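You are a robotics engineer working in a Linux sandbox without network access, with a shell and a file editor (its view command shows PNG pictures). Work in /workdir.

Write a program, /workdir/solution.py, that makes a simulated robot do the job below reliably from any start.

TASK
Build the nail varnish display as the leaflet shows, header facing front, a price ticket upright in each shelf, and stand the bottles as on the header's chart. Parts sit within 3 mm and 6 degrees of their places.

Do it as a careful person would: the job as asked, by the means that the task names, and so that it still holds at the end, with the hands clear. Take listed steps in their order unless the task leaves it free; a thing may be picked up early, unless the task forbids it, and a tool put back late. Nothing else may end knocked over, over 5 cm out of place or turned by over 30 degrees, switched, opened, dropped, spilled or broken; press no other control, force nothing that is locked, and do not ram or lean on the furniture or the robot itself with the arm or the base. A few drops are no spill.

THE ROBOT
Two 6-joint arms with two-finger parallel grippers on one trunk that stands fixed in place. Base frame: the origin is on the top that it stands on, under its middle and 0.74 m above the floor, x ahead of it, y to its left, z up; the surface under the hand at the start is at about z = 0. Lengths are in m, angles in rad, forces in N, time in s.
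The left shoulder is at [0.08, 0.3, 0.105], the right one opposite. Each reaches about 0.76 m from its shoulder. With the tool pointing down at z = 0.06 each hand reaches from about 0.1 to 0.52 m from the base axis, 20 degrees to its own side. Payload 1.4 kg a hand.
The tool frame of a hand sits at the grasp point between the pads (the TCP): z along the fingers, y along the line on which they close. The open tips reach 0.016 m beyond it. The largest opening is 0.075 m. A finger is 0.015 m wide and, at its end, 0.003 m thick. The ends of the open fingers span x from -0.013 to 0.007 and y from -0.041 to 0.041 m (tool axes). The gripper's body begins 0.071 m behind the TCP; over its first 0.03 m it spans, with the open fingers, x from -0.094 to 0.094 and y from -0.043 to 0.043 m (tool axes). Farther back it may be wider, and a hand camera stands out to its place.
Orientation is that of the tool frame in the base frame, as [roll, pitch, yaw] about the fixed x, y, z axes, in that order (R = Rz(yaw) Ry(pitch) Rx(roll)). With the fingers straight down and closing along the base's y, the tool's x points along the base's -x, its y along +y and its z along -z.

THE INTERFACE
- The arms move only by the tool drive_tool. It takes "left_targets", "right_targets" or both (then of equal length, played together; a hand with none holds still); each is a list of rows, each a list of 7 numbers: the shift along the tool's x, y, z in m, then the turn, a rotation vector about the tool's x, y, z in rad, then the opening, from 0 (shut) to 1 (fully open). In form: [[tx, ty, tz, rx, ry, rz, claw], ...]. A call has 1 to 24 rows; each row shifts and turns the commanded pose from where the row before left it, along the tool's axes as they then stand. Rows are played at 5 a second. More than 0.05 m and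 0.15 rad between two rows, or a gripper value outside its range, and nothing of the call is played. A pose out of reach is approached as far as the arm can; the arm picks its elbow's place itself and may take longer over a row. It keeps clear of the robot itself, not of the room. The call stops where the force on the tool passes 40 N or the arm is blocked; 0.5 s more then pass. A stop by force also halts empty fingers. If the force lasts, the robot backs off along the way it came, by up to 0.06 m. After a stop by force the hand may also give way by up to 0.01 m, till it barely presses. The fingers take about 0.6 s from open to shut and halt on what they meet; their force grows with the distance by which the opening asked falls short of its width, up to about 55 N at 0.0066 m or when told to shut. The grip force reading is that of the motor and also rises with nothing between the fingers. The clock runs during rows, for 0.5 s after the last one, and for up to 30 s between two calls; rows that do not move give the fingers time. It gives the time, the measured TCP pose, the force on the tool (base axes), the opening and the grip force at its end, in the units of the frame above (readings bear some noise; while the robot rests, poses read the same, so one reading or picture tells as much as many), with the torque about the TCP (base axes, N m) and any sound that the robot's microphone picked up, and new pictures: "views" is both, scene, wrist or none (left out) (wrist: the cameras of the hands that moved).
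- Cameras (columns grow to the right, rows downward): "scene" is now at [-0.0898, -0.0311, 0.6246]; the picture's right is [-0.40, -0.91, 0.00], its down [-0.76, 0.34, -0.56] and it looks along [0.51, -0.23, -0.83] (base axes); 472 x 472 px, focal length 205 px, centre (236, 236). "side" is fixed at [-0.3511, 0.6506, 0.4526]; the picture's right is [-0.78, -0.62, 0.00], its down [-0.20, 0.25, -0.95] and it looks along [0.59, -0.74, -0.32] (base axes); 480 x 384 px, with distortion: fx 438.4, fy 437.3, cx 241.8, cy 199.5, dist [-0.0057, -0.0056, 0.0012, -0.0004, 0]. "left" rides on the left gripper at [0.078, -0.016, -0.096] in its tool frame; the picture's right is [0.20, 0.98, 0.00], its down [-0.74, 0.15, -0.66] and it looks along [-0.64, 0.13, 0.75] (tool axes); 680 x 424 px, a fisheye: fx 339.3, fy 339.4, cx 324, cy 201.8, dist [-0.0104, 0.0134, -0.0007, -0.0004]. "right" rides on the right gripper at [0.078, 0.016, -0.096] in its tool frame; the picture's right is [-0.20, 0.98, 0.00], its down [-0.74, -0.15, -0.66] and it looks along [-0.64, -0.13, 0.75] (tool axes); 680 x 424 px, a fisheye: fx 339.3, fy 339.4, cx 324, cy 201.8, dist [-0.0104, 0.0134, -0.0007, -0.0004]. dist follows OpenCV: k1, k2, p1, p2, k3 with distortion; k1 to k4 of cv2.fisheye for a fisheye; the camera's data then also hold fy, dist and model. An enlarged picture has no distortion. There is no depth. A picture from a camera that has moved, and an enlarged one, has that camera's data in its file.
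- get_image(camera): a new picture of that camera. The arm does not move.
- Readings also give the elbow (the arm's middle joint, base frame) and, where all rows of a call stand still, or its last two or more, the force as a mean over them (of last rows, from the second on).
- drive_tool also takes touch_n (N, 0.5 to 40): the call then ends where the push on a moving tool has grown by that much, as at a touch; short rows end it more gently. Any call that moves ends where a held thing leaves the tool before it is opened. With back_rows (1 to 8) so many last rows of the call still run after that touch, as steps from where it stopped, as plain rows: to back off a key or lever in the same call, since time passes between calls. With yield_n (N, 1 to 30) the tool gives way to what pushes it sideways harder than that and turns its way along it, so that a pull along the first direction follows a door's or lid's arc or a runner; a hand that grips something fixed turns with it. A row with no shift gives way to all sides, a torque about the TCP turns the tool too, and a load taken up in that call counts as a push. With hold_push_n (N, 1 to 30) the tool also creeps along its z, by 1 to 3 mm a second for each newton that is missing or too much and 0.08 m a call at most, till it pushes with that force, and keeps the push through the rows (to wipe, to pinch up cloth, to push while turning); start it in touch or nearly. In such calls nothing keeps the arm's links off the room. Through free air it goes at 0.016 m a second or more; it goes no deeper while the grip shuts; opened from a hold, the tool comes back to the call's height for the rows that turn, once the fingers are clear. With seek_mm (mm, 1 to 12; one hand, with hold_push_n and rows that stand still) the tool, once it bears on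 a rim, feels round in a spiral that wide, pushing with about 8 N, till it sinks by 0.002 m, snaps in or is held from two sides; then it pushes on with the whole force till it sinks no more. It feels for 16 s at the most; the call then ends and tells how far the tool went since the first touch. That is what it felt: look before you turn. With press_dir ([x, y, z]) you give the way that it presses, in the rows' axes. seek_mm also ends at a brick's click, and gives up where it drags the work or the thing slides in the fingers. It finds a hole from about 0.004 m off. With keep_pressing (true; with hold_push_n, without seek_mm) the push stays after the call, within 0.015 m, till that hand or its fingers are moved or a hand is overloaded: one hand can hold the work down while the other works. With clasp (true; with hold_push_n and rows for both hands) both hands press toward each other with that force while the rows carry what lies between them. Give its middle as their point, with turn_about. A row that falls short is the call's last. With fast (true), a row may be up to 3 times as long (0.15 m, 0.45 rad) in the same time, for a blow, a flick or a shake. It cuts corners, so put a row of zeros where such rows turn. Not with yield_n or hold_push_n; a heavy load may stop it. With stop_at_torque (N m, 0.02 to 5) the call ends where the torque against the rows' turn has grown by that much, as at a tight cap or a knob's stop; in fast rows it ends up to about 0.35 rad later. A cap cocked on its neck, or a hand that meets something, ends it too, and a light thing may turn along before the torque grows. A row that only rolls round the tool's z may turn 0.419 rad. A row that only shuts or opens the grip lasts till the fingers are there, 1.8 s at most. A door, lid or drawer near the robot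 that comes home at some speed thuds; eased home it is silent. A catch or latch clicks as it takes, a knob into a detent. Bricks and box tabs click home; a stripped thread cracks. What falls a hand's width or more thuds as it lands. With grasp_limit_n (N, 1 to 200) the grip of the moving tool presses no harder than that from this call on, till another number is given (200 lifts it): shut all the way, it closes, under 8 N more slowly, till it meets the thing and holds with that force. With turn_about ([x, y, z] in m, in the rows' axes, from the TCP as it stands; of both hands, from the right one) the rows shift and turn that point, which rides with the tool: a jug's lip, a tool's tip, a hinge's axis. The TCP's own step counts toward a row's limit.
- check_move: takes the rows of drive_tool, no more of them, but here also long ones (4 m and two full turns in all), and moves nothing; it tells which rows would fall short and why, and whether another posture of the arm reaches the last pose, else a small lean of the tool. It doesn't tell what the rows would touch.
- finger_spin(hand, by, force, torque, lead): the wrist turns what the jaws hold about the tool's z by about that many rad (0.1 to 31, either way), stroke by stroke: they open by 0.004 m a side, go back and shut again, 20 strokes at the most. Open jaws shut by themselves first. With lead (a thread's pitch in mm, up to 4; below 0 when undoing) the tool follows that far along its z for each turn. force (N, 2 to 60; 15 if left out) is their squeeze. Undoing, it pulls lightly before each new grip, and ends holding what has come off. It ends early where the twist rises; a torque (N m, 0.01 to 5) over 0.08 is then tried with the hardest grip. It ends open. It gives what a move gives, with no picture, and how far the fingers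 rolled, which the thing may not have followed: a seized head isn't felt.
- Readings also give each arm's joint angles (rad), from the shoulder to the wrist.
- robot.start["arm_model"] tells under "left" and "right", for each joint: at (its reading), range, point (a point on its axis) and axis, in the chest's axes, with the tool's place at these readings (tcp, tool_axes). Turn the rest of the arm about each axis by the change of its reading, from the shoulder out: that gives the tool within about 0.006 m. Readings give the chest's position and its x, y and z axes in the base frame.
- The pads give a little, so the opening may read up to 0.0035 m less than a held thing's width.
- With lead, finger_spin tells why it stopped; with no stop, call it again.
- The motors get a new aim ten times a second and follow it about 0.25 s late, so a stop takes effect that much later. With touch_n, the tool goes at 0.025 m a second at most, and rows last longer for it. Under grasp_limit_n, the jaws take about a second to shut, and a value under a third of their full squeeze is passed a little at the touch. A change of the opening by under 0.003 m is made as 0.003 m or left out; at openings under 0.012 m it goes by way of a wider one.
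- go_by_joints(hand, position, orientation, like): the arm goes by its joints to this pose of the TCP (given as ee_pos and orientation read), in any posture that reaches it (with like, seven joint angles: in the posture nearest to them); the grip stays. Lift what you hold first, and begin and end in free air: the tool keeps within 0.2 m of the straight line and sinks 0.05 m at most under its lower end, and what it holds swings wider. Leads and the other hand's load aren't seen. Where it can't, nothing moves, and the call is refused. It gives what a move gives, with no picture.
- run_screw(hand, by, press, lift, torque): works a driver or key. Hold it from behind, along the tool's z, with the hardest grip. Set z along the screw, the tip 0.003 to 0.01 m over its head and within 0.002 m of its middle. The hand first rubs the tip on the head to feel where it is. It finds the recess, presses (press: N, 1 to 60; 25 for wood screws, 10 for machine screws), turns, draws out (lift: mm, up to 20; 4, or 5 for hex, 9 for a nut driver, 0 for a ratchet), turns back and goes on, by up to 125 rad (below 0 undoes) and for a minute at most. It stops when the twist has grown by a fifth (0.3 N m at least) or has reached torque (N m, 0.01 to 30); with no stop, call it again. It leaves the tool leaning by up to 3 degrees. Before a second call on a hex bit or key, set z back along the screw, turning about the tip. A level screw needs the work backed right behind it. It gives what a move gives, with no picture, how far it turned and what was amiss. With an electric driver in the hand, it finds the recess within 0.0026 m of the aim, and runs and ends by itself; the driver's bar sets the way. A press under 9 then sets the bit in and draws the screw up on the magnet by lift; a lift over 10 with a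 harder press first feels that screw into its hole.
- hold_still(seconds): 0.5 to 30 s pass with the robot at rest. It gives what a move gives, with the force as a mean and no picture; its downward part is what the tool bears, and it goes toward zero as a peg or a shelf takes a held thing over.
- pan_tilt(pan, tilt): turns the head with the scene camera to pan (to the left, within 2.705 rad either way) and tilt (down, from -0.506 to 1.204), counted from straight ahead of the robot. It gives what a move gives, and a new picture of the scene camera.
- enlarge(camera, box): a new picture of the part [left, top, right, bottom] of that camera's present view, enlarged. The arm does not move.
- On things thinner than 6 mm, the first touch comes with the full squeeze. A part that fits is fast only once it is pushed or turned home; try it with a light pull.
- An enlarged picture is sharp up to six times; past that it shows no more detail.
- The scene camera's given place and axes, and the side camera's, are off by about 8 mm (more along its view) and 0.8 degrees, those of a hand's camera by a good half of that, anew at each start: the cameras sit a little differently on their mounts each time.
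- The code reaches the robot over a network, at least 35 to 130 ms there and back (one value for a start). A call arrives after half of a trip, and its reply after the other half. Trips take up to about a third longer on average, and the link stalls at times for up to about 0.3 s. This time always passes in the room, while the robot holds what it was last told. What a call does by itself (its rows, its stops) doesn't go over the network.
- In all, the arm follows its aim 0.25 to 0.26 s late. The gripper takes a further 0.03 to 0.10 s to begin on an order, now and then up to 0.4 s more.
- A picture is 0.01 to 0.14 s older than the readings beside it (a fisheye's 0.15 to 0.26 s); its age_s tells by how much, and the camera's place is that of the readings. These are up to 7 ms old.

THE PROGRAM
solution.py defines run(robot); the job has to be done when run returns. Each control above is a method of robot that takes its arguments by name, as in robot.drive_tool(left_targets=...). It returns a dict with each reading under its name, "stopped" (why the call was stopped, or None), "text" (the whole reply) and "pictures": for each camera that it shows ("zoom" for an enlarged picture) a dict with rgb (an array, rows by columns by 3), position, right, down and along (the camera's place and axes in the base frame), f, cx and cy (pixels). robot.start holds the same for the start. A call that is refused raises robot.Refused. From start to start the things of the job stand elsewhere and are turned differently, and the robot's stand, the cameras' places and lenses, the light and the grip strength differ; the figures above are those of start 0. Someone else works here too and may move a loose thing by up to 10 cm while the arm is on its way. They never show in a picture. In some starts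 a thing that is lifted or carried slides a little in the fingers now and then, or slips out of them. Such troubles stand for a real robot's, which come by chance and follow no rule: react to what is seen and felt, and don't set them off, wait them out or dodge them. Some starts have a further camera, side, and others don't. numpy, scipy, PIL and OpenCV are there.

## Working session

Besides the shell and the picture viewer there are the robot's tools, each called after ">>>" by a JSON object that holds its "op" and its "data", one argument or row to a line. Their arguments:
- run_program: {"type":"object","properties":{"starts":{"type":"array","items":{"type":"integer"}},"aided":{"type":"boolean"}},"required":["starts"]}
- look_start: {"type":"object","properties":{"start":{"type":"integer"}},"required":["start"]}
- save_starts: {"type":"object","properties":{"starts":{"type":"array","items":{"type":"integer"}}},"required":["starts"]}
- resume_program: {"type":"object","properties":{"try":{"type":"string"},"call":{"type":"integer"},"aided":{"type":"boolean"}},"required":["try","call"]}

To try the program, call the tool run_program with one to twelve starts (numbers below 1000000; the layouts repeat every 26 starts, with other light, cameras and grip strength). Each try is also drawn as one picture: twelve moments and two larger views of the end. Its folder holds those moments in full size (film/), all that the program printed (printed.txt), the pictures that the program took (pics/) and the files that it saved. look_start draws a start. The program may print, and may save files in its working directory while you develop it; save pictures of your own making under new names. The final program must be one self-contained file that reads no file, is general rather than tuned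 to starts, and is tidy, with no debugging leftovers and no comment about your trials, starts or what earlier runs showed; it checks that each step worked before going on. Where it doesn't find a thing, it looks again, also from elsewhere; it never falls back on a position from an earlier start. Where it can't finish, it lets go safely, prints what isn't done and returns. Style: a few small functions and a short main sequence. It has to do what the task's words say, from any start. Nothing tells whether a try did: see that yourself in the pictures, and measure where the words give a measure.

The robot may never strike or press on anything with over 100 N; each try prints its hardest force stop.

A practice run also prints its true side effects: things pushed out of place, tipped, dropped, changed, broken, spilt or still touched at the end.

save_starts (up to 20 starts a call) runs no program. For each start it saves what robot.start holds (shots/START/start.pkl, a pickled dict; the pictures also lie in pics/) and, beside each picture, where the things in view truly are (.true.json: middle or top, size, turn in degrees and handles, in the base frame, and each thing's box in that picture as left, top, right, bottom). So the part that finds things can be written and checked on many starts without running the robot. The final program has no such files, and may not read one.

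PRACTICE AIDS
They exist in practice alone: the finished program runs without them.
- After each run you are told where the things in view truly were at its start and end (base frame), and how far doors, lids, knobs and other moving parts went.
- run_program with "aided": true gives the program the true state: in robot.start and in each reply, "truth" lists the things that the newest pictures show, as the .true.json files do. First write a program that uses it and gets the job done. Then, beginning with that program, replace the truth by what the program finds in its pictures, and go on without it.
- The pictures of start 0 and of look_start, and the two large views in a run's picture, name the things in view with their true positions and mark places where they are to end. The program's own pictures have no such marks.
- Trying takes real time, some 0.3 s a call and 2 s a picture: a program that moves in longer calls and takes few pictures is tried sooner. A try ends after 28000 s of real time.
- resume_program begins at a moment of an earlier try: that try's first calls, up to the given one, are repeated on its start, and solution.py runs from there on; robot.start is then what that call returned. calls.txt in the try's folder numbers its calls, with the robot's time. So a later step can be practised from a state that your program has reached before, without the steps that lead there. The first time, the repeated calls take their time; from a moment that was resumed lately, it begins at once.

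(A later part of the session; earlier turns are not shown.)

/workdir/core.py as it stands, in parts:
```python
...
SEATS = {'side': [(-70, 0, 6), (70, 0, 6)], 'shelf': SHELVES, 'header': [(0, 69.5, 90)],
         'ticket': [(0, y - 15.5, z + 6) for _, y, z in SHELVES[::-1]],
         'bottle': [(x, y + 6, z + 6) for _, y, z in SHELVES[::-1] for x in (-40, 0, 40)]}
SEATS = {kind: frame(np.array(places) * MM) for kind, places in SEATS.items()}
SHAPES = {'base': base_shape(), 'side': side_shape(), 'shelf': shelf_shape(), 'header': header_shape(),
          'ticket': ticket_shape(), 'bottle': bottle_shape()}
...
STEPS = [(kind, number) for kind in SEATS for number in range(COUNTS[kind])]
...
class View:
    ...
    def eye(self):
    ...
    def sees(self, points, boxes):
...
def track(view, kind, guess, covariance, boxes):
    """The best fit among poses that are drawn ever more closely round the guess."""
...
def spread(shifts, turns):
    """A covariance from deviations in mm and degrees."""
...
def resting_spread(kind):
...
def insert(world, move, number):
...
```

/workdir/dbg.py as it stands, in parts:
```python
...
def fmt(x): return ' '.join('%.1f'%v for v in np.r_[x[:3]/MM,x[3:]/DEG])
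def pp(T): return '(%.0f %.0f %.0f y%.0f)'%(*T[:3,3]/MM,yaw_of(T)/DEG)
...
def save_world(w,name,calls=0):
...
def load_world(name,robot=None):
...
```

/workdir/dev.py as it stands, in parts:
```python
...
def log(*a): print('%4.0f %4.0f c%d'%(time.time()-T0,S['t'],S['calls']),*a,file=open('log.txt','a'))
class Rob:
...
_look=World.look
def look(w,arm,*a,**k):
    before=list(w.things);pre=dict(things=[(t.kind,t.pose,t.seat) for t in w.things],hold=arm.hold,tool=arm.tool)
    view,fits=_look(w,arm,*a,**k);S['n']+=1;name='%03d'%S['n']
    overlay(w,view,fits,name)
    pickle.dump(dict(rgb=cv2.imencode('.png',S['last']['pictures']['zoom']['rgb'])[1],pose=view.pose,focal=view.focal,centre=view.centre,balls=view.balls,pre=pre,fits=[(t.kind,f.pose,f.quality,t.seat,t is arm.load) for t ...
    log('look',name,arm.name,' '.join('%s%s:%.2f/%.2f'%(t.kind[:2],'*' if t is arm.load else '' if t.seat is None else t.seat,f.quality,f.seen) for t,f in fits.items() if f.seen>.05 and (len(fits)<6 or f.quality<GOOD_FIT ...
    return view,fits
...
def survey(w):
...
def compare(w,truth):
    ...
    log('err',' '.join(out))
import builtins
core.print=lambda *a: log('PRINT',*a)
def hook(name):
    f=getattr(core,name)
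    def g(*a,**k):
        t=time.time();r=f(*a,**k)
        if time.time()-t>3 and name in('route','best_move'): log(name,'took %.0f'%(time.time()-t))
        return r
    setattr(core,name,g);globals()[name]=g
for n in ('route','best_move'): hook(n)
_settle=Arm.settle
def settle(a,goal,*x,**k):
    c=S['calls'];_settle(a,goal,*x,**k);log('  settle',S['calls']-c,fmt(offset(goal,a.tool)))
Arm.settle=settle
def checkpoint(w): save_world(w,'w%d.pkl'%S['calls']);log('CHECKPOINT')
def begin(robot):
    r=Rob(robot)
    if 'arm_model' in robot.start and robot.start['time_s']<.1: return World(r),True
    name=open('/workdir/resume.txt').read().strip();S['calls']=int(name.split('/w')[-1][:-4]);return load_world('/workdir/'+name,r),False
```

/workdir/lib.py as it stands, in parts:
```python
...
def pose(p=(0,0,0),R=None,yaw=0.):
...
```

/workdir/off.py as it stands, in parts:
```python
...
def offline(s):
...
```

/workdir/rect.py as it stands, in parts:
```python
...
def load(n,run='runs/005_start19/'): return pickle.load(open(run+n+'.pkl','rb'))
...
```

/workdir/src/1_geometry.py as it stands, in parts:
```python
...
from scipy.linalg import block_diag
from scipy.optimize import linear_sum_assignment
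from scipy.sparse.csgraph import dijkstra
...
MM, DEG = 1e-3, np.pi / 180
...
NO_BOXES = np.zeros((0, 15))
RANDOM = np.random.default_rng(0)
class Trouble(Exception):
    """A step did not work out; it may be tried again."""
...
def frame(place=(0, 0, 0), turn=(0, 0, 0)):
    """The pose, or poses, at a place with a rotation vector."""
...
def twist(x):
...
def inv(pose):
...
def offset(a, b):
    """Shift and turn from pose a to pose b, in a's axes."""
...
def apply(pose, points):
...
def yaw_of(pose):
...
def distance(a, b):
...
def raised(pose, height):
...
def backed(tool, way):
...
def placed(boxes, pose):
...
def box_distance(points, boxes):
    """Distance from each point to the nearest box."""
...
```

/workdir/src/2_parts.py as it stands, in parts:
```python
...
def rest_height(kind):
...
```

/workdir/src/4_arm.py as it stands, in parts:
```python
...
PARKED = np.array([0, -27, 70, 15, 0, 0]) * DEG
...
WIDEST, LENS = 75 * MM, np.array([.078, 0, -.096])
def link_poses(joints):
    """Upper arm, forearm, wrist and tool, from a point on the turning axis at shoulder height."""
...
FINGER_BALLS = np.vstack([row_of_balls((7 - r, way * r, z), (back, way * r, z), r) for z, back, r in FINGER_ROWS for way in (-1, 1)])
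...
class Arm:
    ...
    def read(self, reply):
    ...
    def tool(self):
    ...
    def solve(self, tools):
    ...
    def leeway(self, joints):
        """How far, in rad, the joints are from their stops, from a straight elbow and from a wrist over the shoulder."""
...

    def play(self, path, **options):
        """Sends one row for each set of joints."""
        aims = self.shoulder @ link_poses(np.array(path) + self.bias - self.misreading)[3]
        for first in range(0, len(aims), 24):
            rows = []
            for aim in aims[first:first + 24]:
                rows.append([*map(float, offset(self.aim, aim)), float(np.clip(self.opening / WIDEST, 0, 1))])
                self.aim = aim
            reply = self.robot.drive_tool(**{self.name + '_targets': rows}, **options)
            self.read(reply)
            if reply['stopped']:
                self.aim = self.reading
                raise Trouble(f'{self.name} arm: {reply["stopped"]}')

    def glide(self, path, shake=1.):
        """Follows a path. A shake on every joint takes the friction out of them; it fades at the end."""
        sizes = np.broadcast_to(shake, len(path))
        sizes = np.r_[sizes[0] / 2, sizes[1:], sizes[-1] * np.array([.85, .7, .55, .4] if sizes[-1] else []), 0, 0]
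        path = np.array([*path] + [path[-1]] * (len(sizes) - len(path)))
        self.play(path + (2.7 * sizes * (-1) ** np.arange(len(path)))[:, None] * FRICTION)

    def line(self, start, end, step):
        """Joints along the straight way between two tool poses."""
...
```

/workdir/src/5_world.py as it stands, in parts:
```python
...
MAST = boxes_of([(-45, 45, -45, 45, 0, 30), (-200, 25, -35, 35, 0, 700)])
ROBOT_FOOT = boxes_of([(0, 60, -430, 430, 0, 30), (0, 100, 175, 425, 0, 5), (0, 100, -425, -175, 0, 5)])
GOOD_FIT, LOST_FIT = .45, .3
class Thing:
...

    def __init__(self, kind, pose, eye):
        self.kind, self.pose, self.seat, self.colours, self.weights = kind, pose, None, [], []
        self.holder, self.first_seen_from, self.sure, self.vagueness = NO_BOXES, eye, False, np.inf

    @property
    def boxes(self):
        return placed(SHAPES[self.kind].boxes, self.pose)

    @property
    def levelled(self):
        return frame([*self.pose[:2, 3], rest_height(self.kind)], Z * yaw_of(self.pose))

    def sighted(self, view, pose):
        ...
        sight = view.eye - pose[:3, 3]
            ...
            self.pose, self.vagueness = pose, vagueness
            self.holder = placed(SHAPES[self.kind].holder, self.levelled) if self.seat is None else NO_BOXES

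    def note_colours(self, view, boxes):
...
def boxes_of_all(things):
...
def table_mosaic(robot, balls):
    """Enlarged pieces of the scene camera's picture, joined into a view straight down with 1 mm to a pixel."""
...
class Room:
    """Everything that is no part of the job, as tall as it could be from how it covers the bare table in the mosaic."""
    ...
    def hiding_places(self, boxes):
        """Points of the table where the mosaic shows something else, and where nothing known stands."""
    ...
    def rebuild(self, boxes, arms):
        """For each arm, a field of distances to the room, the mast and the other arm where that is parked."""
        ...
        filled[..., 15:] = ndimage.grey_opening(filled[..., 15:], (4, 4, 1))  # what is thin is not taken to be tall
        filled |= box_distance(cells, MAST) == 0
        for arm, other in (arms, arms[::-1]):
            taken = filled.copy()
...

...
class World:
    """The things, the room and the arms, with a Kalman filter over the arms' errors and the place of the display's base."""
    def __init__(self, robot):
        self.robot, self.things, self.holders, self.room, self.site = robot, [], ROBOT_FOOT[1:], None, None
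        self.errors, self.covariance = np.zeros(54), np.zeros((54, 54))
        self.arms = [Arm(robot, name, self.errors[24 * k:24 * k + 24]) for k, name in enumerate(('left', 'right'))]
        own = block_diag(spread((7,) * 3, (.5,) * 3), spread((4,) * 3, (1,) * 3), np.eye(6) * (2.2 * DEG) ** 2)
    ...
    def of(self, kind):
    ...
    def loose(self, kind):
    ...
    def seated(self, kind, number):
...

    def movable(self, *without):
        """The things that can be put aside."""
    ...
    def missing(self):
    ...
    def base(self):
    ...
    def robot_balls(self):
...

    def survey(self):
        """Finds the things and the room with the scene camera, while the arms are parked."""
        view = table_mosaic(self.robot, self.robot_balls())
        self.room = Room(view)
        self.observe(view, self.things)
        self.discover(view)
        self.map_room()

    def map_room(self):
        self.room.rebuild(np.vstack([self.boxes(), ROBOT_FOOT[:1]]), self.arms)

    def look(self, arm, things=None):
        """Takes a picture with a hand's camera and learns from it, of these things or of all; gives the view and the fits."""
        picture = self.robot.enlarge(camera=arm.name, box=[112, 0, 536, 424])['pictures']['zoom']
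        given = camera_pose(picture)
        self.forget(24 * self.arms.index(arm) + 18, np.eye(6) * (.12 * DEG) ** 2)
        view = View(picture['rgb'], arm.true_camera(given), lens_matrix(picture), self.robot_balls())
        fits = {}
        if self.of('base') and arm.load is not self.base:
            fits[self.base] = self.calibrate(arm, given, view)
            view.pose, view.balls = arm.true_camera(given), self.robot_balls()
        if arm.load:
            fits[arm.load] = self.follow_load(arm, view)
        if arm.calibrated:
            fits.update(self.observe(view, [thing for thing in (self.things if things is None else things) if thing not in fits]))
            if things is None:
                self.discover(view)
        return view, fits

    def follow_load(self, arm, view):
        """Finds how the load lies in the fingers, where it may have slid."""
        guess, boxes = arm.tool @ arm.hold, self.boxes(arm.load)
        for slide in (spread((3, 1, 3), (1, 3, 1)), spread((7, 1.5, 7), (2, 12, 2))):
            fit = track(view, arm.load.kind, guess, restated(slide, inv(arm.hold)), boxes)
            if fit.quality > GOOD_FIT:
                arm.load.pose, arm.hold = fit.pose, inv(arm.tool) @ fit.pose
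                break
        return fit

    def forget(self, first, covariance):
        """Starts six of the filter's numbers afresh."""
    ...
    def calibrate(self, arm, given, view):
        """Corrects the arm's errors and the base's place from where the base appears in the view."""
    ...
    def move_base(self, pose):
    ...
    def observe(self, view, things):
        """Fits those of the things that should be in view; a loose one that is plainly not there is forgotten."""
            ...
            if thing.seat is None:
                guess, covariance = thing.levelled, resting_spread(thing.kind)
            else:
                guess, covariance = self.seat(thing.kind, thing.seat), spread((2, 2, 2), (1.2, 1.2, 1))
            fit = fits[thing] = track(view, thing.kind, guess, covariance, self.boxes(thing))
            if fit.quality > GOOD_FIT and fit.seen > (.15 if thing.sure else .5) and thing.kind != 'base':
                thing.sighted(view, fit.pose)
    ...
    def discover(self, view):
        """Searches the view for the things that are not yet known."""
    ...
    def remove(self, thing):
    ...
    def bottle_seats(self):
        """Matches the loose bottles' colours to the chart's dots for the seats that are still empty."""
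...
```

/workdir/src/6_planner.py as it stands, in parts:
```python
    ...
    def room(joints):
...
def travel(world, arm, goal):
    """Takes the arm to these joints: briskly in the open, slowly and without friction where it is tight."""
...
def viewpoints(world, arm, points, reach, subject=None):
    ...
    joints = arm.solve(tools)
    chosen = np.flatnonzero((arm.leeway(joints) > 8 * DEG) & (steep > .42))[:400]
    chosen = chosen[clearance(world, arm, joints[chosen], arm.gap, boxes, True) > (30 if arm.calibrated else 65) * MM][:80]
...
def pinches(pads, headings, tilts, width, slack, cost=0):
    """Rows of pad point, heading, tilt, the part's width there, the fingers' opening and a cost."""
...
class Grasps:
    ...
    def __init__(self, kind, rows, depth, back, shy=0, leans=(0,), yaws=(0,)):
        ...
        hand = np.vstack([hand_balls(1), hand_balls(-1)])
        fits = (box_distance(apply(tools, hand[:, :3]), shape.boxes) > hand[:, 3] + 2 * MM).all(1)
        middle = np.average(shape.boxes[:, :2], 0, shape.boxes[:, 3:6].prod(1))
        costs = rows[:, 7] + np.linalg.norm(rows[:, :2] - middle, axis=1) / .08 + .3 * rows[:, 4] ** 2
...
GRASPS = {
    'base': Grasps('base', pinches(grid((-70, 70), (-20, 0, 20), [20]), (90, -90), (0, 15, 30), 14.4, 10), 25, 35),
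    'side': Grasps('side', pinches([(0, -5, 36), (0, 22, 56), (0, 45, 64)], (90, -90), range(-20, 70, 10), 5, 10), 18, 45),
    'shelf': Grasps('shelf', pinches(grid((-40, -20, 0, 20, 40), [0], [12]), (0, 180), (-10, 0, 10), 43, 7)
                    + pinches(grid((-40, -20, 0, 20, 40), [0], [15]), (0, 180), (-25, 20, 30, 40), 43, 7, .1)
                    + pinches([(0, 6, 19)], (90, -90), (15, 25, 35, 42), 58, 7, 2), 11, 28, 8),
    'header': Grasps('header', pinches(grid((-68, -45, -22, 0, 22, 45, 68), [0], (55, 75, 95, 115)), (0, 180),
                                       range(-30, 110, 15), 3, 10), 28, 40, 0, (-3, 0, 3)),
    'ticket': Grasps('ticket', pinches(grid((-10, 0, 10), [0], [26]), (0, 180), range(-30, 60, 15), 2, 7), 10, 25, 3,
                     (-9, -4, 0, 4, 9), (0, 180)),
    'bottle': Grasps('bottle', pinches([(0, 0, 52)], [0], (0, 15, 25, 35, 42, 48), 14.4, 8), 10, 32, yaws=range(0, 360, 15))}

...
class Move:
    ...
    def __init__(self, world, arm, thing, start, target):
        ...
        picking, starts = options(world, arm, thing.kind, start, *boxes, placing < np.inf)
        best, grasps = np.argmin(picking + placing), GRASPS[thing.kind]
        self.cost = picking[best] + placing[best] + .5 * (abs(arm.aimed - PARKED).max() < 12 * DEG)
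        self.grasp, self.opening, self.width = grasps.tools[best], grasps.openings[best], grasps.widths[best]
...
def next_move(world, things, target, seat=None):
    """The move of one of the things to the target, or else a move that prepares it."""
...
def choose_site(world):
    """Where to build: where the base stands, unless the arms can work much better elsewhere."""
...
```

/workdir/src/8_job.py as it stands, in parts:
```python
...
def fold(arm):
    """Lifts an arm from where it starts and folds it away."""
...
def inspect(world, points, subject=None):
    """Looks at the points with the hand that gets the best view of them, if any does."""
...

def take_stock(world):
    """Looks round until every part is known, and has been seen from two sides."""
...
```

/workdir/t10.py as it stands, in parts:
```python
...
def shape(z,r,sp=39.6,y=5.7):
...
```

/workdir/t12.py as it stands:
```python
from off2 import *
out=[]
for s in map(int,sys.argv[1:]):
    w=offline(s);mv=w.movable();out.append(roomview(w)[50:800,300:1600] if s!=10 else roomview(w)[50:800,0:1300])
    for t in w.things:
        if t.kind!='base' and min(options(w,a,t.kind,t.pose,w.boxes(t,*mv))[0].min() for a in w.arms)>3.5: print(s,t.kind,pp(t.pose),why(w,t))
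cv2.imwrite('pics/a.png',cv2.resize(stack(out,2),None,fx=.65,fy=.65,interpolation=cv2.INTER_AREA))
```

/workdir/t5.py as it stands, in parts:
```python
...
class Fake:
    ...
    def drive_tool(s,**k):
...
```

View /workdir/pics/a.png

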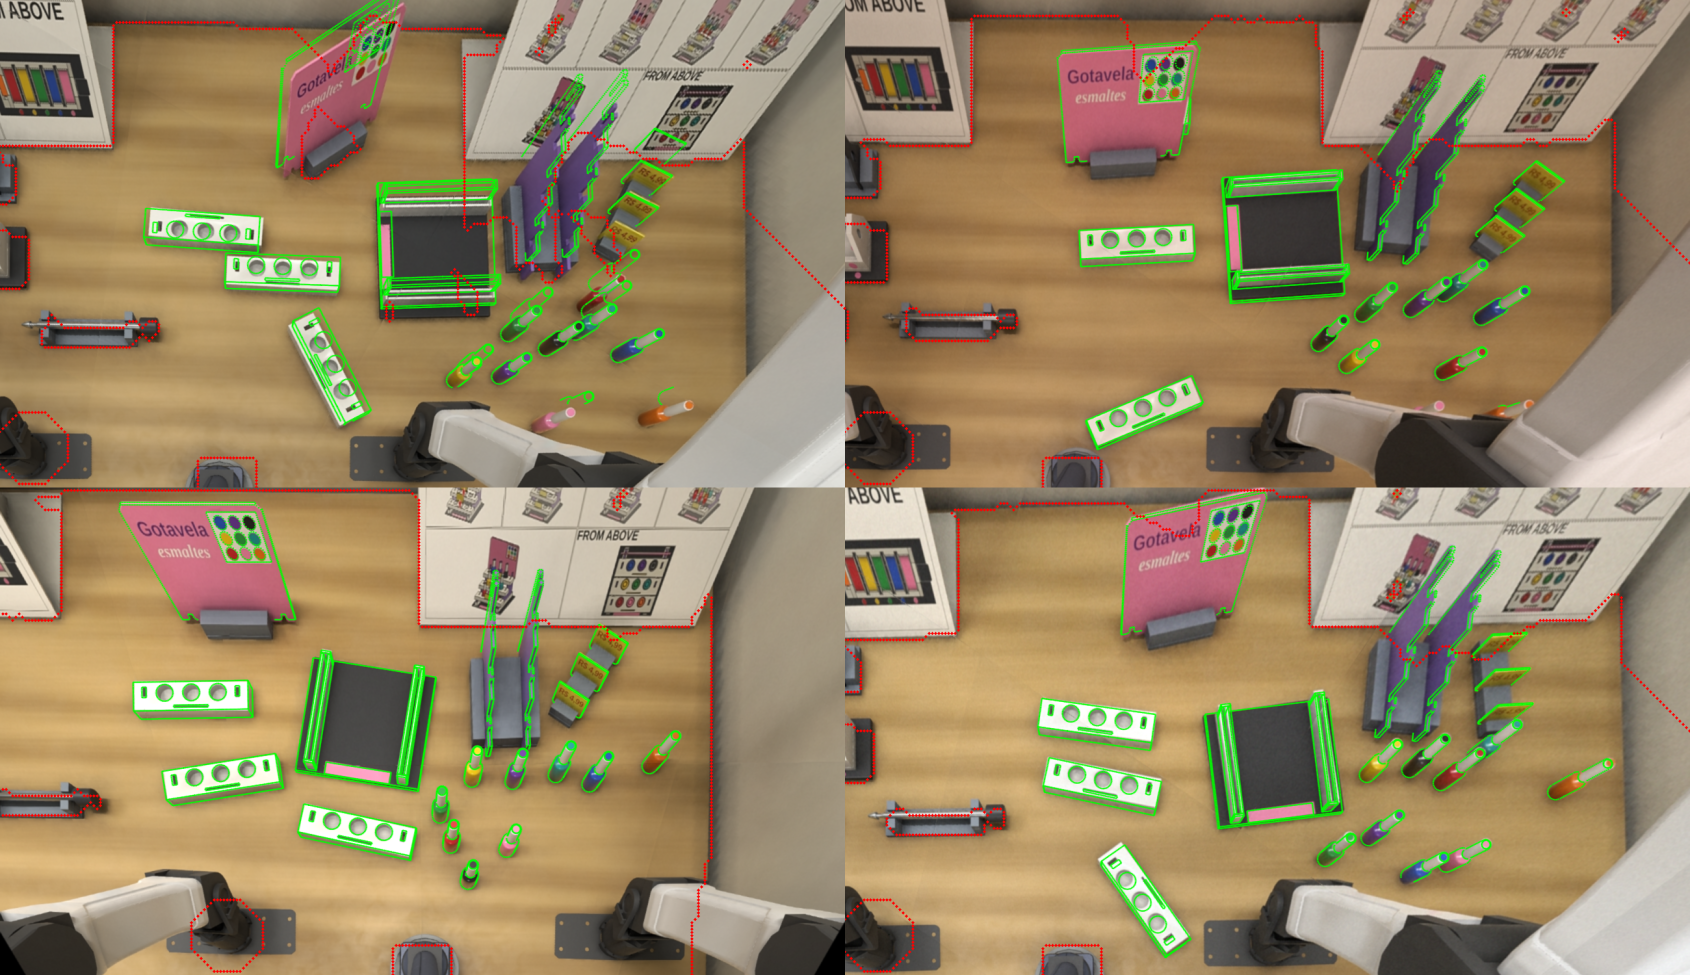

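```bash
cd /workdir; python3 - <<'E'
p='src/1_geometry.py';s=open(p).read()
s=s.replace("import linear_sum_assignment","import least_squares, linear_sum_assignment")
open(p,'w').write(s)

p='src/4_arm.py';s=open(p).read()
a=s.index("    def play(self");b=s.index("    def glide(")
s=s[:a]+'''    def play(self, path, **options):
        """Sends a row for each set of joints, or several where the step is long."""
        rows, opening = [], float(np.clip(self.opening / WIDEST, 0, 1))
        for aim in self.shoulder @ link_poses(np.array(path) + self.bias - self.misreading)[3]:
            step = offset(self.aim, aim)
            for left in range(int(max(np.linalg.norm(step[:3]) / .048, np.linalg.norm(step[3:]) / .145)) + 1, 0, -1):
                step = offset(self.aim, aim) / left
                rows.append([*map(float, step), opening])
                self.aim = self.aim @ twist(step)
        for first in range(0, len(rows), 24):
            reply = self.robot.drive_tool(**{self.name + '_targets': rows[first:first + 24]}, **options)
            self.read(reply)
            if reply['stopped']:
                self.aim = self.reading
                raise Trouble(f'{self.name} arm: {reply["stopped"]}')

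'''+s[b:]
a=s.index("    def settle(")
s=s[:a]+'''    def settle(self, goal, tolerance=MM):
        """Glides to a tool pose nearby, in free air, and learns the bias that brings the joints exactly there."""
        for gain in (.8, .5, .35):
            self.glide([*self.line(self.tool, goal, 5 * MM), *[self.solve(goal)] * 3])
            miss = offset(self.tool, goal)
            miss = np.linalg.norm(miss[:3]) + .05 * np.linalg.norm(miss[3:])
            limit = (6 if self.load and self.load.kind == 'base' else 1.5) * DEG
            self.bias = np.clip(self.bias + gain * min(1, miss / (2 * MM)) * (self.solve(goal) - self.joints), -limit, limit)
            if miss < tolerance:
                break

    def grip(self, opening, force=200):
        self.opening = opening
        self.play([self.aimed] * (3 if force > 55 else 7), grasp_limit_n=force)

'''
open(p,'w').write(s)

p='src/5_world.py';s=open(p).read()
s=s.replace("""        filled |= box_distance(cells, MAST) == 0
""","""        for level in range(60):  # the leaflets at the back lean away
            filled[80:, :, level] &= np.roll(filled[..., level], round(level * np.tan(20 * DEG)), 0)[80:]
        filled |= box_distance(cells, MAST) == 0
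""")
s=s.replace("""        self.holder, self.first_seen_from, self.sure, self.vagueness = NO_BOXES, eye, False, np.inf
""","""        self.racked, self.surveyed, self.first_seen_from, self.sure, self.vagueness = True, None, eye, False, np.inf
""")
s=s.replace("""            self.holder = placed(SHAPES[self.kind].holder, self.levelled) if self.seat is None else NO_BOXES
""","")
s=s.replace("""    @property
    def levelled(self):""","""    @property
    def holder(self):
        return placed(SHAPES[self.kind].holder, self.levelled) if self.racked else NO_BOXES

    @property
    def levelled(self):""")
a=s.index("    def survey(self):");b=s.index("    def look(")
s=s[:a]+'''    def survey(self):
        """Finds the things and the room with the scene camera, while the arms are parked."""
        view = table_mosaic(self.robot, self.robot_balls())
        view.pose = view.pose @ self.scene_error
        self.room = Room(view)
        if self.of('base'):
            self.find_display(view)
        fits = self.observe(view, [thing for thing in self.things if thing.kind != 'base' and not self.holding(thing)])
        self.discover(view)
        for thing in self.things:
            thing.surveyed = thing.pose if thing not in fits else fits[thing].pose if fits[thing].quality > GOOD_FIT else None
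        self.map_room()

    def find_display(self, view):
        """Follows the base, with all that is built on it, if it has been shifted."""
        boxes = self.boxes(self.base, *(thing for thing in self.things if thing.seat is not None))
        near, *far = (track(view, 'base', self.base.pose, spread((size, size, 2), (.3, .3, size / 3)), boxes) for size in (4, 20, 50, 50))
        far = max(far, key=lambda fit: fit.quality)
        if far.quality > max(near.quality + .1, LOST_FIT):
            self.shift_display(far.pose)

    def shift_display(self, pose):
        self.move_base(frame([*pose[:2, 3], 0], Z * yaw_of(pose)))
        self.forget(48, spread((8, 8, 0), (0, 0, 3)))

    def align_scene(self):
        """Corrects the scene camera's pose so that it agrees with the hands' cameras on where the things are."""
        def misses(error):
            view.pose = given @ twist(error)
            return np.r_[(view.pixels(points) - pixels).ravel() / 4, error / np.repeat([10 * MM, DEG], 3)]

        view, given = self.room.view, self.room.view.pose
        pairs = [[apply(pose, SHAPES[thing.kind].balls[[0, -1], :3]) for pose in (thing.pose, thing.surveyed)]
                 for thing in self.things if thing.surveyed is not None]
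        points, pixels = np.vstack([pair[0] for pair in pairs]), view.pixels(np.vstack([pair[1] for pair in pairs]))
        error = twist(least_squares(misses, np.zeros(6), loss='soft_l1').x)
        view.pose, self.scene_error = given @ error, self.scene_error @ error
        self.room = Room(view)

    def map_room(self):
        self.room.rebuild(np.vstack([self.boxes(), ROBOT_FOOT[:1]]), self.arms)

'''+s[b:]
s=s.replace("""        self.errors, self.covariance = np.zeros(54), np.zeros((54, 54))
""","""        self.errors, self.covariance, self.scene_error, self.setbacks = np.zeros(54), np.zeros((54, 54)), np.eye(4), 0
""")
s=s.replace("""    def movable(self""","""    def holding(self, thing):
        return any(arm.load is thing for arm in self.arms)

    def movable(self""")
s=s.replace("""                guess, covariance = thing.levelled, resting_spread(thing.kind)
""","""                perched = abs(thing.pose[2, 3] - rest_height(thing.kind)) > 12 * MM
                guess, covariance = thing.pose if perched else thing.levelled, resting_spread(thing.kind)
""")
s=s.replace("""(.15 if thing.sure else .5) and thing.kind != 'base':""","""(.15 if thing.sure else .5):""")
open(p,'w').write(s)

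p='src/6_planner.py';s=open(p).read()
s=s.replace("(steep > .42))[:400]","(steep > .42) & (tools[:, 2, 3] > .1))[:400]")
s=s.replace("""        fits = (box_distance(apply(tools, hand[:, :3]), shape.boxes) > hand[:, 3] + 2 * MM).all(1)
""","""        fits = ((box_distance(apply(tools, hand[:, :3]), shape.boxes) > hand[:, 3] + 2 * MM).all(1)
                & (box_distance(apply(backed(tools, back * MM), FINGER_BALLS[:, :3]), shape.boxes) > FINGER_BALLS[:, 3] + 4 * MM).all(1))
""")
s=s.replace("range(-30, 110, 15), 3, 10), 28, 40,","range(-30, 110, 15), 3, 10), 28, 48,")
s=s.replace("""range(-30, 60, 15), 2, 7), 10, 25, 3,
                     (-9""","""range(-30, 60, 15), 2, 7)
                     + pinches([(0, 0, 26)], (90, -90), (0, 15, 30, 42), 50, 6, 3), 10, 28, 3,
                     (-9""")
s=s.replace("""        best, grasps = np.argmin(picking + placing), GRASPS[thing.kind]
""","""        variety = RANDOM.uniform(0, .4 * min(world.setbacks, 5), len(picking))
        best, grasps = np.argmin(picking + placing + variety), GRASPS[thing.kind]
""")
s=s.replace("picking[best] + placing[best] + .5","picking[best] + placing[best] + variety[best] + .5")
open(p,'w').write(s)
E
cat > src/7_skills.py <<'E'
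# ---------------------------------------------------------------- handling

HOSTS = {'shelf': 'side', 'header': 'side', 'ticket': 'shelf', 'bottle': 'shelf'}
SPIRAL = np.array([(t * np.cos(19 * t) * 3.5 * MM, t * np.sin(19 * t) * 3.5 * MM, 0, 0, 0, t * np.sin(13 * t) * DEG)
                   for t in np.linspace(.1, 1, 36)])


def pick(world, move):
    """Looks at the thing from just before the grasp, takes it and lifts it clear of its holder."""
    arm, thing, grasps = move.arm, move.thing, GRASPS[move.thing.kind]
    arm.grip(move.opening)
    travel(world, arm, arm.solve(backed(move.start @ move.first_turn @ move.grasp, grasps.back)))
    neighbours = [other for other in world.movable(thing) if distance(other.pose, thing.pose) < .1]
    if world.look(arm, [thing] + neighbours)[1][thing].quality < GOOD_FIT or distance(thing.pose, move.start) > 15 * MM:
        thing.sure = False
        raise Trouble(f'the {thing.kind} is not where it was')
    goal = thing.pose @ move.first_turn @ move.grasp
    arm.settle(backed(goal, .85 * grasps.back), 2.5 * MM)
    arm.glide([*arm.line(arm.tool, goal, 4 * MM), *[arm.solve(goal)] * 2])
    if distance(arm.tool, goal) < 5 * MM:
        arm.grip(0, 8 if thing.kind == 'ticket' and move.width > 10 * MM else 200)
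    if abs(arm.gap - move.width + MM) > 4 * MM:
        release(arm, move)
        raise Trouble(f'the fingers missed the {thing.kind}')
    world.holders, thing.racked, thing.seat = np.vstack([world.holders, thing.holder]), False, None
    arm.load, arm.hold = thing, inv(move.grasp)
    arm.glide(arm.line(arm.tool, raised(goal, grasps.hover), 4 * MM))
    if thing is world.base:
        arm.settle(raised(goal, grasps.hover), 4 * MM)
    sight(world, move)


def sight(world, move):
    """Looks at the load and at the parts that form its seat; gives where the load has to go."""
    arm, thing = move.arm, move.thing
    hosts = [host for host in world.of(HOSTS.get(thing.kind)) if host.seat is not None and move.seat is not None
             and (host.kind == 'side' or abs(SEATS['shelf'][host.seat][1, 3] - SEATS[thing.kind][move.seat][1, 3]) < 20 * MM)]
    fits = world.look(arm, hosts)[1]
    if fits[thing].quality < LOST_FIT and (arm.gap < move.width - 4 * MM or move.width < 6 * MM):
        lose(world, arm)
    if move.seat is None:
        return move.target
    seat = world.seat(thing.kind, move.seat)
    if thing is not world.base and fits[world.base].quality < LOST_FIT and fits[world.base].seen > .2:
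        world.base.sure = False
        raise Trouble('the display is not where it was')
    shifts = [offset(seat, host.pose @ inv(SEATS[host.kind][host.seat]) @ SEATS[thing.kind][move.seat])
              for host in hosts if fits[host].quality > GOOD_FIT and fits[host].seen > .15]
    return seat @ twist(np.mean(shifts or [np.zeros(6)], 0) * [1, 1, 1, 0, 0, 1])


def lose(world, arm):
    thing, arm.load = arm.load, None
    world.remove(thing)
    raise Trouble(f'the {thing.kind} has left the fingers')


def lower(arm, target, reach, depth):
    """Feels the load down to the target with a light push, circling where it meets a rim; tells whether it got there."""
    def height():
        return offset(target, arm.tool @ inv(reach))[2]

    level = depth + 3 * MM
    path = [*arm.line(arm.tool, raised(target, level) @ reach, 2.5 * MM), *[arm.solve(raised(target, level) @ reach)] * 2]
    for _ in range(8):
        aim, enough = raised(target, max(level - 9 * MM, -4 * MM)), max(level - 5.5 * MM, 2 * MM)
        arm.glide([*path, *arm.line(raised(target, level) @ reach, aim @ reach, 1.5 * MM), arm.solve(aim @ reach)])
        for turns in np.split(SPIRAL, 2):
            if height() > enough:
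                arm.glide(arm.solve(aim @ twist(turns) @ reach))
        level, path = height(), []
        if level > enough or level < 2 * MM:
            break
    return level < 4 * MM


def astray(thing, target):
    """How far, at the most, the foot of a thing is from where it would be at the target."""
    balls = SHAPES[thing.kind].balls
    foot = balls[balls[:, 2] < balls[:, 2].min() + MM, :3]
    return np.linalg.norm(apply(thing.pose, foot) - apply(target, foot), axis=1).max()


def place(world, move):
    """Brings the load to its target, lets go once it is seen to be in, and checks that it stays so."""
    arm, thing, grasps = move.arm, move.thing, GRASPS[move.thing.kind]

    def hover():
        return target @ frame((0, -grasps.shy, grasps.hover)) @ move.last_turn @ inv(arm.hold)

    target = move.target
    travel(world, arm, arm.solve(hover()))
    for _ in range(5):
        target = sight(world, move)
        if arm.leeway(arm.solve(hover())) < 0:
            raise Trouble(f'the {thing.kind} has slid too far in the fingers')
        arm.settle(hover(), 1.2 * MM if move.seat is not None or len(SHAPES[thing.kind].holder) else 3 * MM)
        target = sight(world, move)
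        if lower(arm, target, move.last_turn @ inv(arm.hold), grasps.depth):
            target = sight(world, move)
            if astray(thing, target @ move.last_turn) < 5 * MM or thing.kind in ('base', 'shelf', 'bottle') and move.seat is None:
                break
        arm.glide([*arm.line(arm.tool, raised(target, grasps.depth + 4 * MM) @ move.last_turn @ inv(arm.hold), 3 * MM), arm.solve(hover())])
    else:
        raise Trouble(f'the {thing.kind} does not go in')
    if thing is world.base:
        joints, arm.bias = arm.aimed, np.zeros(6)
        arm.glide([joints] * 4)
        world.shift_display(thing.pose)
    release(arm, move)
    thing.seat, thing.vagueness = move.seat, np.inf
    world.look(arm, [thing])


def release(arm, move):
    arm.load = None
    arm.grip(move.opening)
    arm.glide(arm.line(arm.tool, backed(arm.tool, GRASPS[move.thing.kind].back), 5 * MM))


def carry(world, move):
    """Makes a move. A thing that will not go to its target is put back where it came from."""
    for attempt in range(5):
        try:
            if move.arm.load is None:
                pick(world, move)
            return place(world, move)
        except Trouble:
            if move.arm.load is None:
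                raise
            sight(world, move)
            if attempt == 1:
                move.target, move.last_turn, move.seat = move.start, move.first_turn, None
    raise Trouble(f'the {move.thing.kind} cannot be put down')


E
python3 - <<'E'
p='/workdir/src/8_job.py';s=open(p).read()
a=s.index("def take_stock(")
s=s[:a]+'''def search(world, unsearched):
    """Looks at the likeliest of the places that the scene camera left open; gives those that remain."""
    fellows = boxes_of_all(thing for thing in world.things if thing.kind in world.missing() and thing.seat is None)
    promise = 1 / (.03 + box_distance(unsearched, fellows if len(fellows) else world.boxes()))
    near = np.linalg.norm(unsearched[:, None] - unsearched, axis=-1) < .07
    patch = near[np.argmax(np.sqrt(near.sum(1)) * promise)]
    view = inspect(world, unsearched[patch] + Z * .01)
    seen = patch & view.sees(unsearched + Z * .01, world.boxes()) if view else patch
    return unsearched[~(seen if seen.sum() > 3 else patch)]


def take_stock(world):
    """Looks round until every part is known, and has been seen from two sides."""
    unsearched = world.room.hiding_places(world.boxes())
    for _ in range(40):
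        doubtful = [thing for thing in world.things if not thing.sure and thing is not world.base
                    or thing.kind in ('bottle', 'header') and not thing.colours]
        if doubtful:
            inspect(world, apply(doubtful[0].pose, SHAPES[doubtful[0].kind].balls[:, :3]), doubtful[0])
            if not doubtful[0].sure:
                world.remove(doubtful[0])
        elif not world.missing():
            world.align_scene()
            return world.map_room()
        elif len(unsearched):
            unsearched = search(world, unsearched)
    raise Trouble('not found: ' + ', '.join(world.missing()))


def park(world):
    for arm in world.arms:
        if abs(arm.aimed - PARKED).max() > 3 * DEG:
            travel(world, arm, PARKED)


def refresh(world):
    """Looks the table over anew if anything has gone from where it was."""
    if world.missing() or not all(thing.sure for thing in world.things):
        park(world)
        world.survey()
        world.base.sure = True
        take_stock(world)


def persist(world, step, *details):
    """Repeats a step until it tells that there is nothing left to do, and bears a few setbacks."""
    world.setbacks = 0
    for _ in range(16):
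        try:
            refresh(world)
            if step(world, *details):
                return
        except Trouble:
            world.setbacks += 1
            if world.setbacks > 6 or any(arm.load for arm in world.arms):
                raise
    raise Trouble('no headway')


def set_up_base(world):
    if distance(world.base.pose, world.site) < 20 * MM and abs(offset(world.base.pose, world.site)[5]) < 8 * DEG:
        return True
    carry(world, next_move(world, [world.base], world.site))


def fill_seat(world, kind, number):
    if world.seated(kind, number):
        return True
    world.site = world.base.pose
    things = [world.bottle_seats()[number]] if kind == 'bottle' else world.loose(kind)
    carry(world, next_move(world, things, world.seat(kind, number), number))


def get_ready(world):
    for arm in world.arms:
        fold(arm)
    world.survey()
    for arm in world.arms[::-1]:
        calibrate(world, arm)
        world.map_room()
    take_stock(world)
    world.site = choose_site(world)


def run(robot):
    world = World(robot)
    try:
        get_ready(world)
        persist(world, set_up_base)
        for kind, number in STEPS:
            persist(world, fill_seat, kind, number)
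        park(world)
    except Trouble as trouble:
        print('Not done:', trouble)
'''
open(p,'w').write(s)
p='/workdir/dev.py';s=open(p).read()
a=s.index("import builtins")
s=s[:a]+'''core.print=lambda *a: log('PRINT',*a)
def hook(name,after=None,before=None,owner=core):
    f=getattr(owner,name)
    def g(*a,**k):
        t=time.time()
        if before: before(*a,**k)
        try: r=f(*a,**k)
        except Trouble as e:
            if not getattr(e,'said',0): e.said=1;log('TROUBLE in',name,e)
            raise
        if time.time()-t>15 and name in('route','next_move','choose_site'): log(name,'took %.0f'%(time.time()-t))
        if after: after(r,*a,**k)
        return r
    setattr(owner,name,g)
    if owner is core: globals()[name]=g
for n in ('route','pick','sight','refresh','carry'): hook(n)
def say_move(m,w,*a): log('MOVE',m.thing.kind,m.seat,m.arm.name,'%.1f'%m.cost,pp(m.start),'->',pp(m.target),'pad(%.0f %.0f %.0f) w%.0f tilt %.0f'%(*(m.grasp@[0,0,.008,1])[:3]/MM,m.width/MM,np.arccos(-m.grasp[2,2])/DEG*np.sign(m.grasp[2,0]*-1)))
hook('next_move',say_move)
hook('lower',lambda r,arm,t,reach,d: log('  lower',r,'calls',S['calls']-S['c0'],fmt(offset(t,arm.tool@inv(reach)))),lambda *a: S.update(c0=S['calls']))
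hook('place',lambda r,w,m: log('  placed',fmt(offset((w.seat(m.thing.kind,m.seat) if m.seat is not None else m.target)@m.last_turn,m.thing.pose))),lambda w,m: log('  gap %.1f hold'%(m.arm.gap/MM),fmt(offset(np.eye(4),m.grasp@m.arm.hold))))
hook('choose_site',lambda r,w: log('SITE',pp(r)))
hook('take_stock',lambda r,w: (compare(w,S['truth0']),log('scene error',fmt(offset(np.eye(4),w.scene_error)))))
hook('settle',lambda r,a,goal,*x: log('  settle',S['calls']-S['c1'],fmt(offset(goal,a.tool))) if distance(goal,a.tool)>2.5*MM else 0,lambda *a: S.update(c1=S['calls']),Arm)
def checkpoint(w): save_world(w,'w%d.pkl'%S['calls']);log('CHECKPOINT')
hook('persist',None,lambda w,step,*d: checkpoint(w) if step is not core.fill_seat or not w.seated(*d) else 0)
def begin(robot):
    r=Rob(robot);S['truth0']=robot.start.get('truth',[])
    if 'arm_model' in robot.start and robot.start['time_s']<.1: return World(r),True
    name=open('/workdir/resume.txt').read().strip();S['calls']=int(name.split('/w')[-1][:-4]);return load_world('/workdir/'+name,r),False
def dev_run(robot):
    w,fresh=begin(robot);core.World=lambda r: w
    if not fresh: core.get_ready=lambda w: setattr(w,'site',w.site if w.site is not None else w.base.pose)
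    core.run(w.robot);checkpoint(w)
'''
open(p,'w').write(s)
E
cat > solution.py <<'E'
import sys;sys.path.insert(0,'/workdir')
from dev import *
def run(robot): dev_run(robot)
E
python3 build.py; python3 -c "
from dev import *
print({k:len(g.tools) for k,g in GRASPS.items()})"; python3 t12.py 22 10 8
```

```text
{'base': 36, 'side': 26, 'shelf': 78, 'header': 102, 'ticket': 40, 'bottle': 6}
8 ticket (485 -633 6 y-87) l lee -4/-4 n0 | r lee 31/32 n54 room 5 box 12 all 5
```

>>> {"op": "run_program", "data": {
  "starts": [19],
  "aided": true
}}

```text
start 19: the program crashed; ended at 229 s after 90 calls; force stops 0; side effects: none; picture: runs/018_start19/film.png
truly, at the start (base frame, m): black display base middle [0.298, 0.041, 0.013], turned -89.0 degrees; purple stepped side middle [0.415, -0.108, 0.062], turned -97.0 degrees; purple stepped side middle [0.408, -0.164, 0.062], turned -97.0 degrees; white shelf bar middle [0.241, 0.273, 0.008], turned -78.0 degrees; white shelf bar middle [0.353, 0.37, 0.008], turned 113.0 degrees; white shelf bar middle [0.565, 0.067, 0.008], turned -175.0 degrees; pink header card middle [0.536, 0.228, 0.074], turned -67.0 degrees; yellow price ticket middle [0.375, -0.302, 0.023], turned -81.0 degrees; yellow price ticket middle [0.425, -0.294, 0.023], turned -81.0 degrees; yellow price ticket middle [0.474, -0.287, 0.023], turned -81.0 degrees; red nail varnish middle [0.173, -0.178, 0.033], turned -64.0 degrees; pink nail varnish middle [0.292, -0.228, 0.033], turned -80.0 degrees; orange nail varnish middle [0.164, -0.251, 0.033], turned -85.0 degrees; yellow nail varnish middle [0.285, -0.102, 0.033], turned -81.0 degrees; green nail varnish middle [0.168, -0.06, 0.033], turned -128.0 degrees; teal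 nail varnish middle [0.292, -0.283, 0.033], turned 45.0 degrees
truly, at the end (base frame, m): black display base middle [0.298, 0.041, 0.013], turned -89.0 degrees; purple stepped side middle [0.415, -0.108, 0.062], turned -97.0 degrees; purple stepped side middle [0.408, -0.164, 0.062], turned -97.0 degrees; white shelf bar middle [0.241, 0.273, 0.008], turned -78.0 degrees; white shelf bar middle [0.353, 0.37, 0.008], turned 113.0 degrees; white shelf bar middle [0.565, 0.067, 0.008], turned -175.0 degrees; pink header card middle [0.536, 0.228, 0.074], turned -67.0 degrees; yellow price ticket middle [0.375, -0.302, 0.023], turned -81.0 degrees; yellow price ticket middle [0.425, -0.294, 0.023], turned -81.0 degrees; yellow price ticket middle [0.474, -0.287, 0.023], turned -81.0 degrees; red nail varnish middle [0.173, -0.178, 0.033], turned -64.0 degrees; pink nail varnish middle [0.292, -0.228, 0.033], turned -80.0 degrees; orange nail varnish middle [0.164, -0.251, 0.033], turned -85.0 degrees; yellow nail varnish middle [0.285, -0.102, 0.033], turned -81.0 degrees; green nail varnish middle [0.168, -0.06, 0.033], turned -128.0 degrees; teal nail varnish middle [0.292, -0.283, 0.033], turned 45.0 degrees
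Traceback (most recent call last):
  File "solution.py", line 3, in run
    def run(robot): dev_run(robot)
                    ~~~~~~~^^^^^^^
  File "/workdir/dev.py", line 77, in dev_run
    core.run(w.robot);checkpoint(w)
    ~~~~~~~~^^^^^^^^^
  File "/workdir/core.py", line 1532, in run
    persist(world, set_up_base)
    ~~~~~~~^^^^^^^^^^^^^^^^^^^^
  File "/workdir/dev.py", line 50, in g
    if before: before(*a,**k)
               ~~~~~~^^^^^^^^
  File "/workdir/dev.py", line 69, in <lambda>
    hook('persist',None,lambda w,step,*d: checkpoint(w) if step is not core.fill_seat or not w.seated(*d) else 0)
                                          ~~~~~~~~~~^^^
  File "/workdir/dev.py", line 68, in checkpoint
    def checkpoint(w): save_world(w,'w%d.pkl'%S['calls']);log('CHECKPOINT')
                       ~~~~~~~~~~^^^^^^^^^^^^^^^^^^^^^^^^
  File "/workdir/dbg.py", line 23, in save_world
    pickle.dump(w,open(name,'wb'));w.robot=r;w.room=room
    ~~~~~~~~~~~^^^^^^^^^^^^^^^^^^^
_pickle.PicklingError: Can't pickle <class 'core.World'>: it's not the same object as core.World
```

```bash
cd /workdir; python3 - <<'E'
p='/workdir/dev.py';s=open(p).read()
a=s.index("def dev_run")
s=s[:a]+'''def dev_run(robot):
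    import traceback
    w,fresh=begin(robot);S['w']=w
    if not fresh: core.get_ready=lambda w: setattr(w,'site',w.site if w.site is not None else w.base.pose)
    try: exec(compile(SRC,'run','exec'),vars(core),dict(world=w,robot=w.robot))
    except Exception: log('CRASH',traceback.format_exc()[-1500:])
    checkpoint(w)
import inspect as _i,textwrap
SRC=textwrap.dedent(''.join(l for l in _i.getsourcelines(core.run)[0][1:] if 'World(' not in l))
'''
open(p,'w').write(s)
E
cat > dry.py <<'E'
"""whole job offline with perfect senses"""
import off,dev
from dev import *
from types import SimpleNamespace as NS
def look(w,arm,things=None):
    return None,{t:NS(quality=1,seen=1) for t in w.things}
World.look=look;dev.save_world=lambda *a:0
_grip=Arm.grip;_pick=core.pick
def pick(w,m): S['m']=m;return _pick(w,m)
core.pick=pick
_read=Arm.read
def read(a,r):
    _read(a,r)
    if a.opening==0: a.gap=S['m'].width
Arm.read=read
World.bottle_seats=lambda w: dict(zip([n for n in range(9) if not w.seated('bottle',n)],w.loose('bottle')))
World.missing=lambda w: []
for s in map(int,sys.argv[1:]):
    w=off.offline(s);out=[];dev.log=lambda *a: out.append(' '.join(map(str,a)));t0=time.time()
    try:
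        w.site=core.choose_site(w);t1=time.time();core.persist(w,core.set_up_base)
        for k,n in STEPS[:9+len(w.of('bottle'))]: core.persist(w,core.fill_seat,k,n)
        res='ok'
    except Trouble as e: res='FAIL %s'%e
    M=[l for l in out if l.startswith('MOVE')];open('pics/dry%d.txt'%s,'w').write('\n'.join(out))
    print(s,res,pp(w.site) if distance(w.site,off.offline(s).base.pose)>.001 else '','moves',len(M),'rows',w.robot.rows,'%.0f+%.0fs'%(t1-t0,time.time()-t1),[' '.join(l.split()[1:5]) for l in M if 'None' in l or float(l.split()[4])>3.5],[l[8:50] for l in out if 'TROUBLE' in l][:3],flush=True)
E
export OMP_NUM_THREADS=1; python3 dry.py 19 10 > o1.txt 2>&1 &  python3 dry.py 8 22 > o2.txt 2>&1; wait; tail -n 12 o1.txt o2.txt
```

```text
==> o1.txt <==
19 ok  moves 15 rows 2635 2+12s [] []
/workdir/core.py:647: UserWarning: Gimbal lock detected. Setting third angle to zero since it is not possible to uniquely determine all angles.
  self.play(path + (2.7 * sizes * (-1) ** np.arange(len(path)))[:, None] * FRICTION)
/workdir/core.py:668: UserWarning: Gimbal lock detected. Setting third angle to zero since it is not possible to uniquely determine all angles.
  self.play([self.aimed] * (3 if force > 55 else 7), grasp_limit_n=force)
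10 ok  moves 18 rows 2975 2+10s ['header 0 right 3.7'] []

==> o2.txt <==
8 ok (340 -278 0 y-94) moves 21 rows 3421 39+34s ['base None right 2.1', 'bottle None right 0.4', 'bottle None right 0.4', 'ticket 2 right 7.0'] ['in route no free way for the right arm', 'in route no free way for the right arm']
22 FAIL no headway  moves 25 rows 3269 1+275s ['shelf None right 2.8', 'ticket 2 right 4.0'] ['in route no free way for the right arm', 'in route no free way for the right arm', 'in route no free way for the right arm']
```

```bash
cd /workdir; cat solution.py; grep -B1 -h TROUBLE pics/dry8.txt pics/dry22.txt | grep -v "^--" | cut -c1-140 | head -14
```

```text
import sys;sys.path.insert(0,'/workdir')
from dev import *
def run(robot): dev_run(robot)
  gap 14.4 hold 0.0 0.0 0.0 0.0 0.0 0.0
TROUBLE in route no free way for the right arm
  gap 14.4 hold 0.0 0.0 0.0 0.0 0.0 0.0
TROUBLE in route no free way for the right arm
MOVE ticket 1 right 1.9 (410 -662 6 y-126) -> (381 -297 64 y-176) pad(0 0 26) w2 tilt 15
TROUBLE in route no free way for the right arm
MOVE ticket 1 right 2.0 (410 -662 6 y-126) -> (381 -297 64 y-176) pad(0 0 26) w2 tilt 30
TROUBLE in route no free way for the right arm
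MOVE ticket 1 right 2.0 (410 -662 6 y-126) -> (381 -297 64 y-176) pad(0 0 26) w2 tilt 15
TROUBLE in route no free way for the right arm
  gap 14.4 hold -0.0 0.0 0.0 0.0 -0.0 0.0
TROUBLE in route no free way for the right arm
  gap 14.4 hold -0.0 0.0 0.0 0.0 -0.0 0.0
TROUBLE in route no free way for the right arm
```

>>> {"op": "run_program", "data": {
  "starts": [19],
  "aided": true
}}

```text
start 19: the program ran to its end; ended at 1832 s after 647 calls; force stops 0; side effects: price ticket is still touched; picture: runs/019_start19/film.png
truly, at the start (base frame, m): black display base middle [0.298, 0.041, 0.013], turned -89.0 degrees; purple stepped side middle [0.415, -0.108, 0.062], turned -97.0 degrees; purple stepped side middle [0.408, -0.164, 0.062], turned -97.0 degrees; white shelf bar middle [0.241, 0.273, 0.008], turned -78.0 degrees; white shelf bar middle [0.353, 0.37, 0.008], turned 113.0 degrees; white shelf bar middle [0.565, 0.067, 0.008], turned -175.0 degrees; pink header card middle [0.536, 0.228, 0.074], turned -67.0 degrees; yellow price ticket middle [0.375, -0.302, 0.023], turned -81.0 degrees; yellow price ticket middle [0.425, -0.294, 0.023], turned -81.0 degrees; yellow price ticket middle [0.474, -0.287, 0.023], turned -81.0 degrees; red nail varnish middle [0.173, -0.178, 0.033], turned -64.0 degrees; pink nail varnish middle [0.292, -0.228, 0.033], turned -80.0 degrees; orange nail varnish middle [0.164, -0.251, 0.033], turned -85.0 degrees; yellow nail varnish middle [0.285, -0.102, 0.033], turned -81.0 degrees; green nail varnish middle [0.168, -0.06, 0.033], turned -128.0 degrees; teal nail varnish middle [0.292, -0.283, 0.033], turned 45.0 degrees
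truly, at the end (base frame, m): black display base middle [0.298, 0.041, 0.013], turned -89.0 degrees; purple stepped side middle [0.3, -0.03, 0.063], turned -89.0 degrees; purple stepped side middle [0.296, 0.11, 0.063], turned -89.0 degrees; white shelf bar middle [0.242, 0.038, 0.039], turned -89.0 degrees; white shelf bar middle [0.287, 0.04, 0.067], turned -89.0 degrees; white shelf bar middle [0.334, 0.041, 0.095], turned -89.0 degrees; pink header card middle [0.367, 0.042, 0.159], turned -89.0 degrees; yellow price ticket middle [0.317, 0.04, 0.109], turned 91.0 degrees; yellow price ticket middle [0.421, -0.294, 0.044], turned -82.0 degrees; yellow price ticket middle [0.272, 0.04, 0.081], turned 91.0 degrees; red nail varnish middle [0.173, -0.178, 0.033], turned -64.0 degrees; pink nail varnish middle [0.292, -0.228, 0.033], turned -80.0 degrees; orange nail varnish middle [0.164, -0.251, 0.033], turned -85.0 degrees; yellow nail varnish middle [0.285, -0.102, 0.033], turned -81.0 degrees; green nail varnish middle [0.168, -0.06, 0.033], turned -128.0 degrees; teal nail varnish middle [0.292, -0.283, 0.033], turned 45.0 degrees
```

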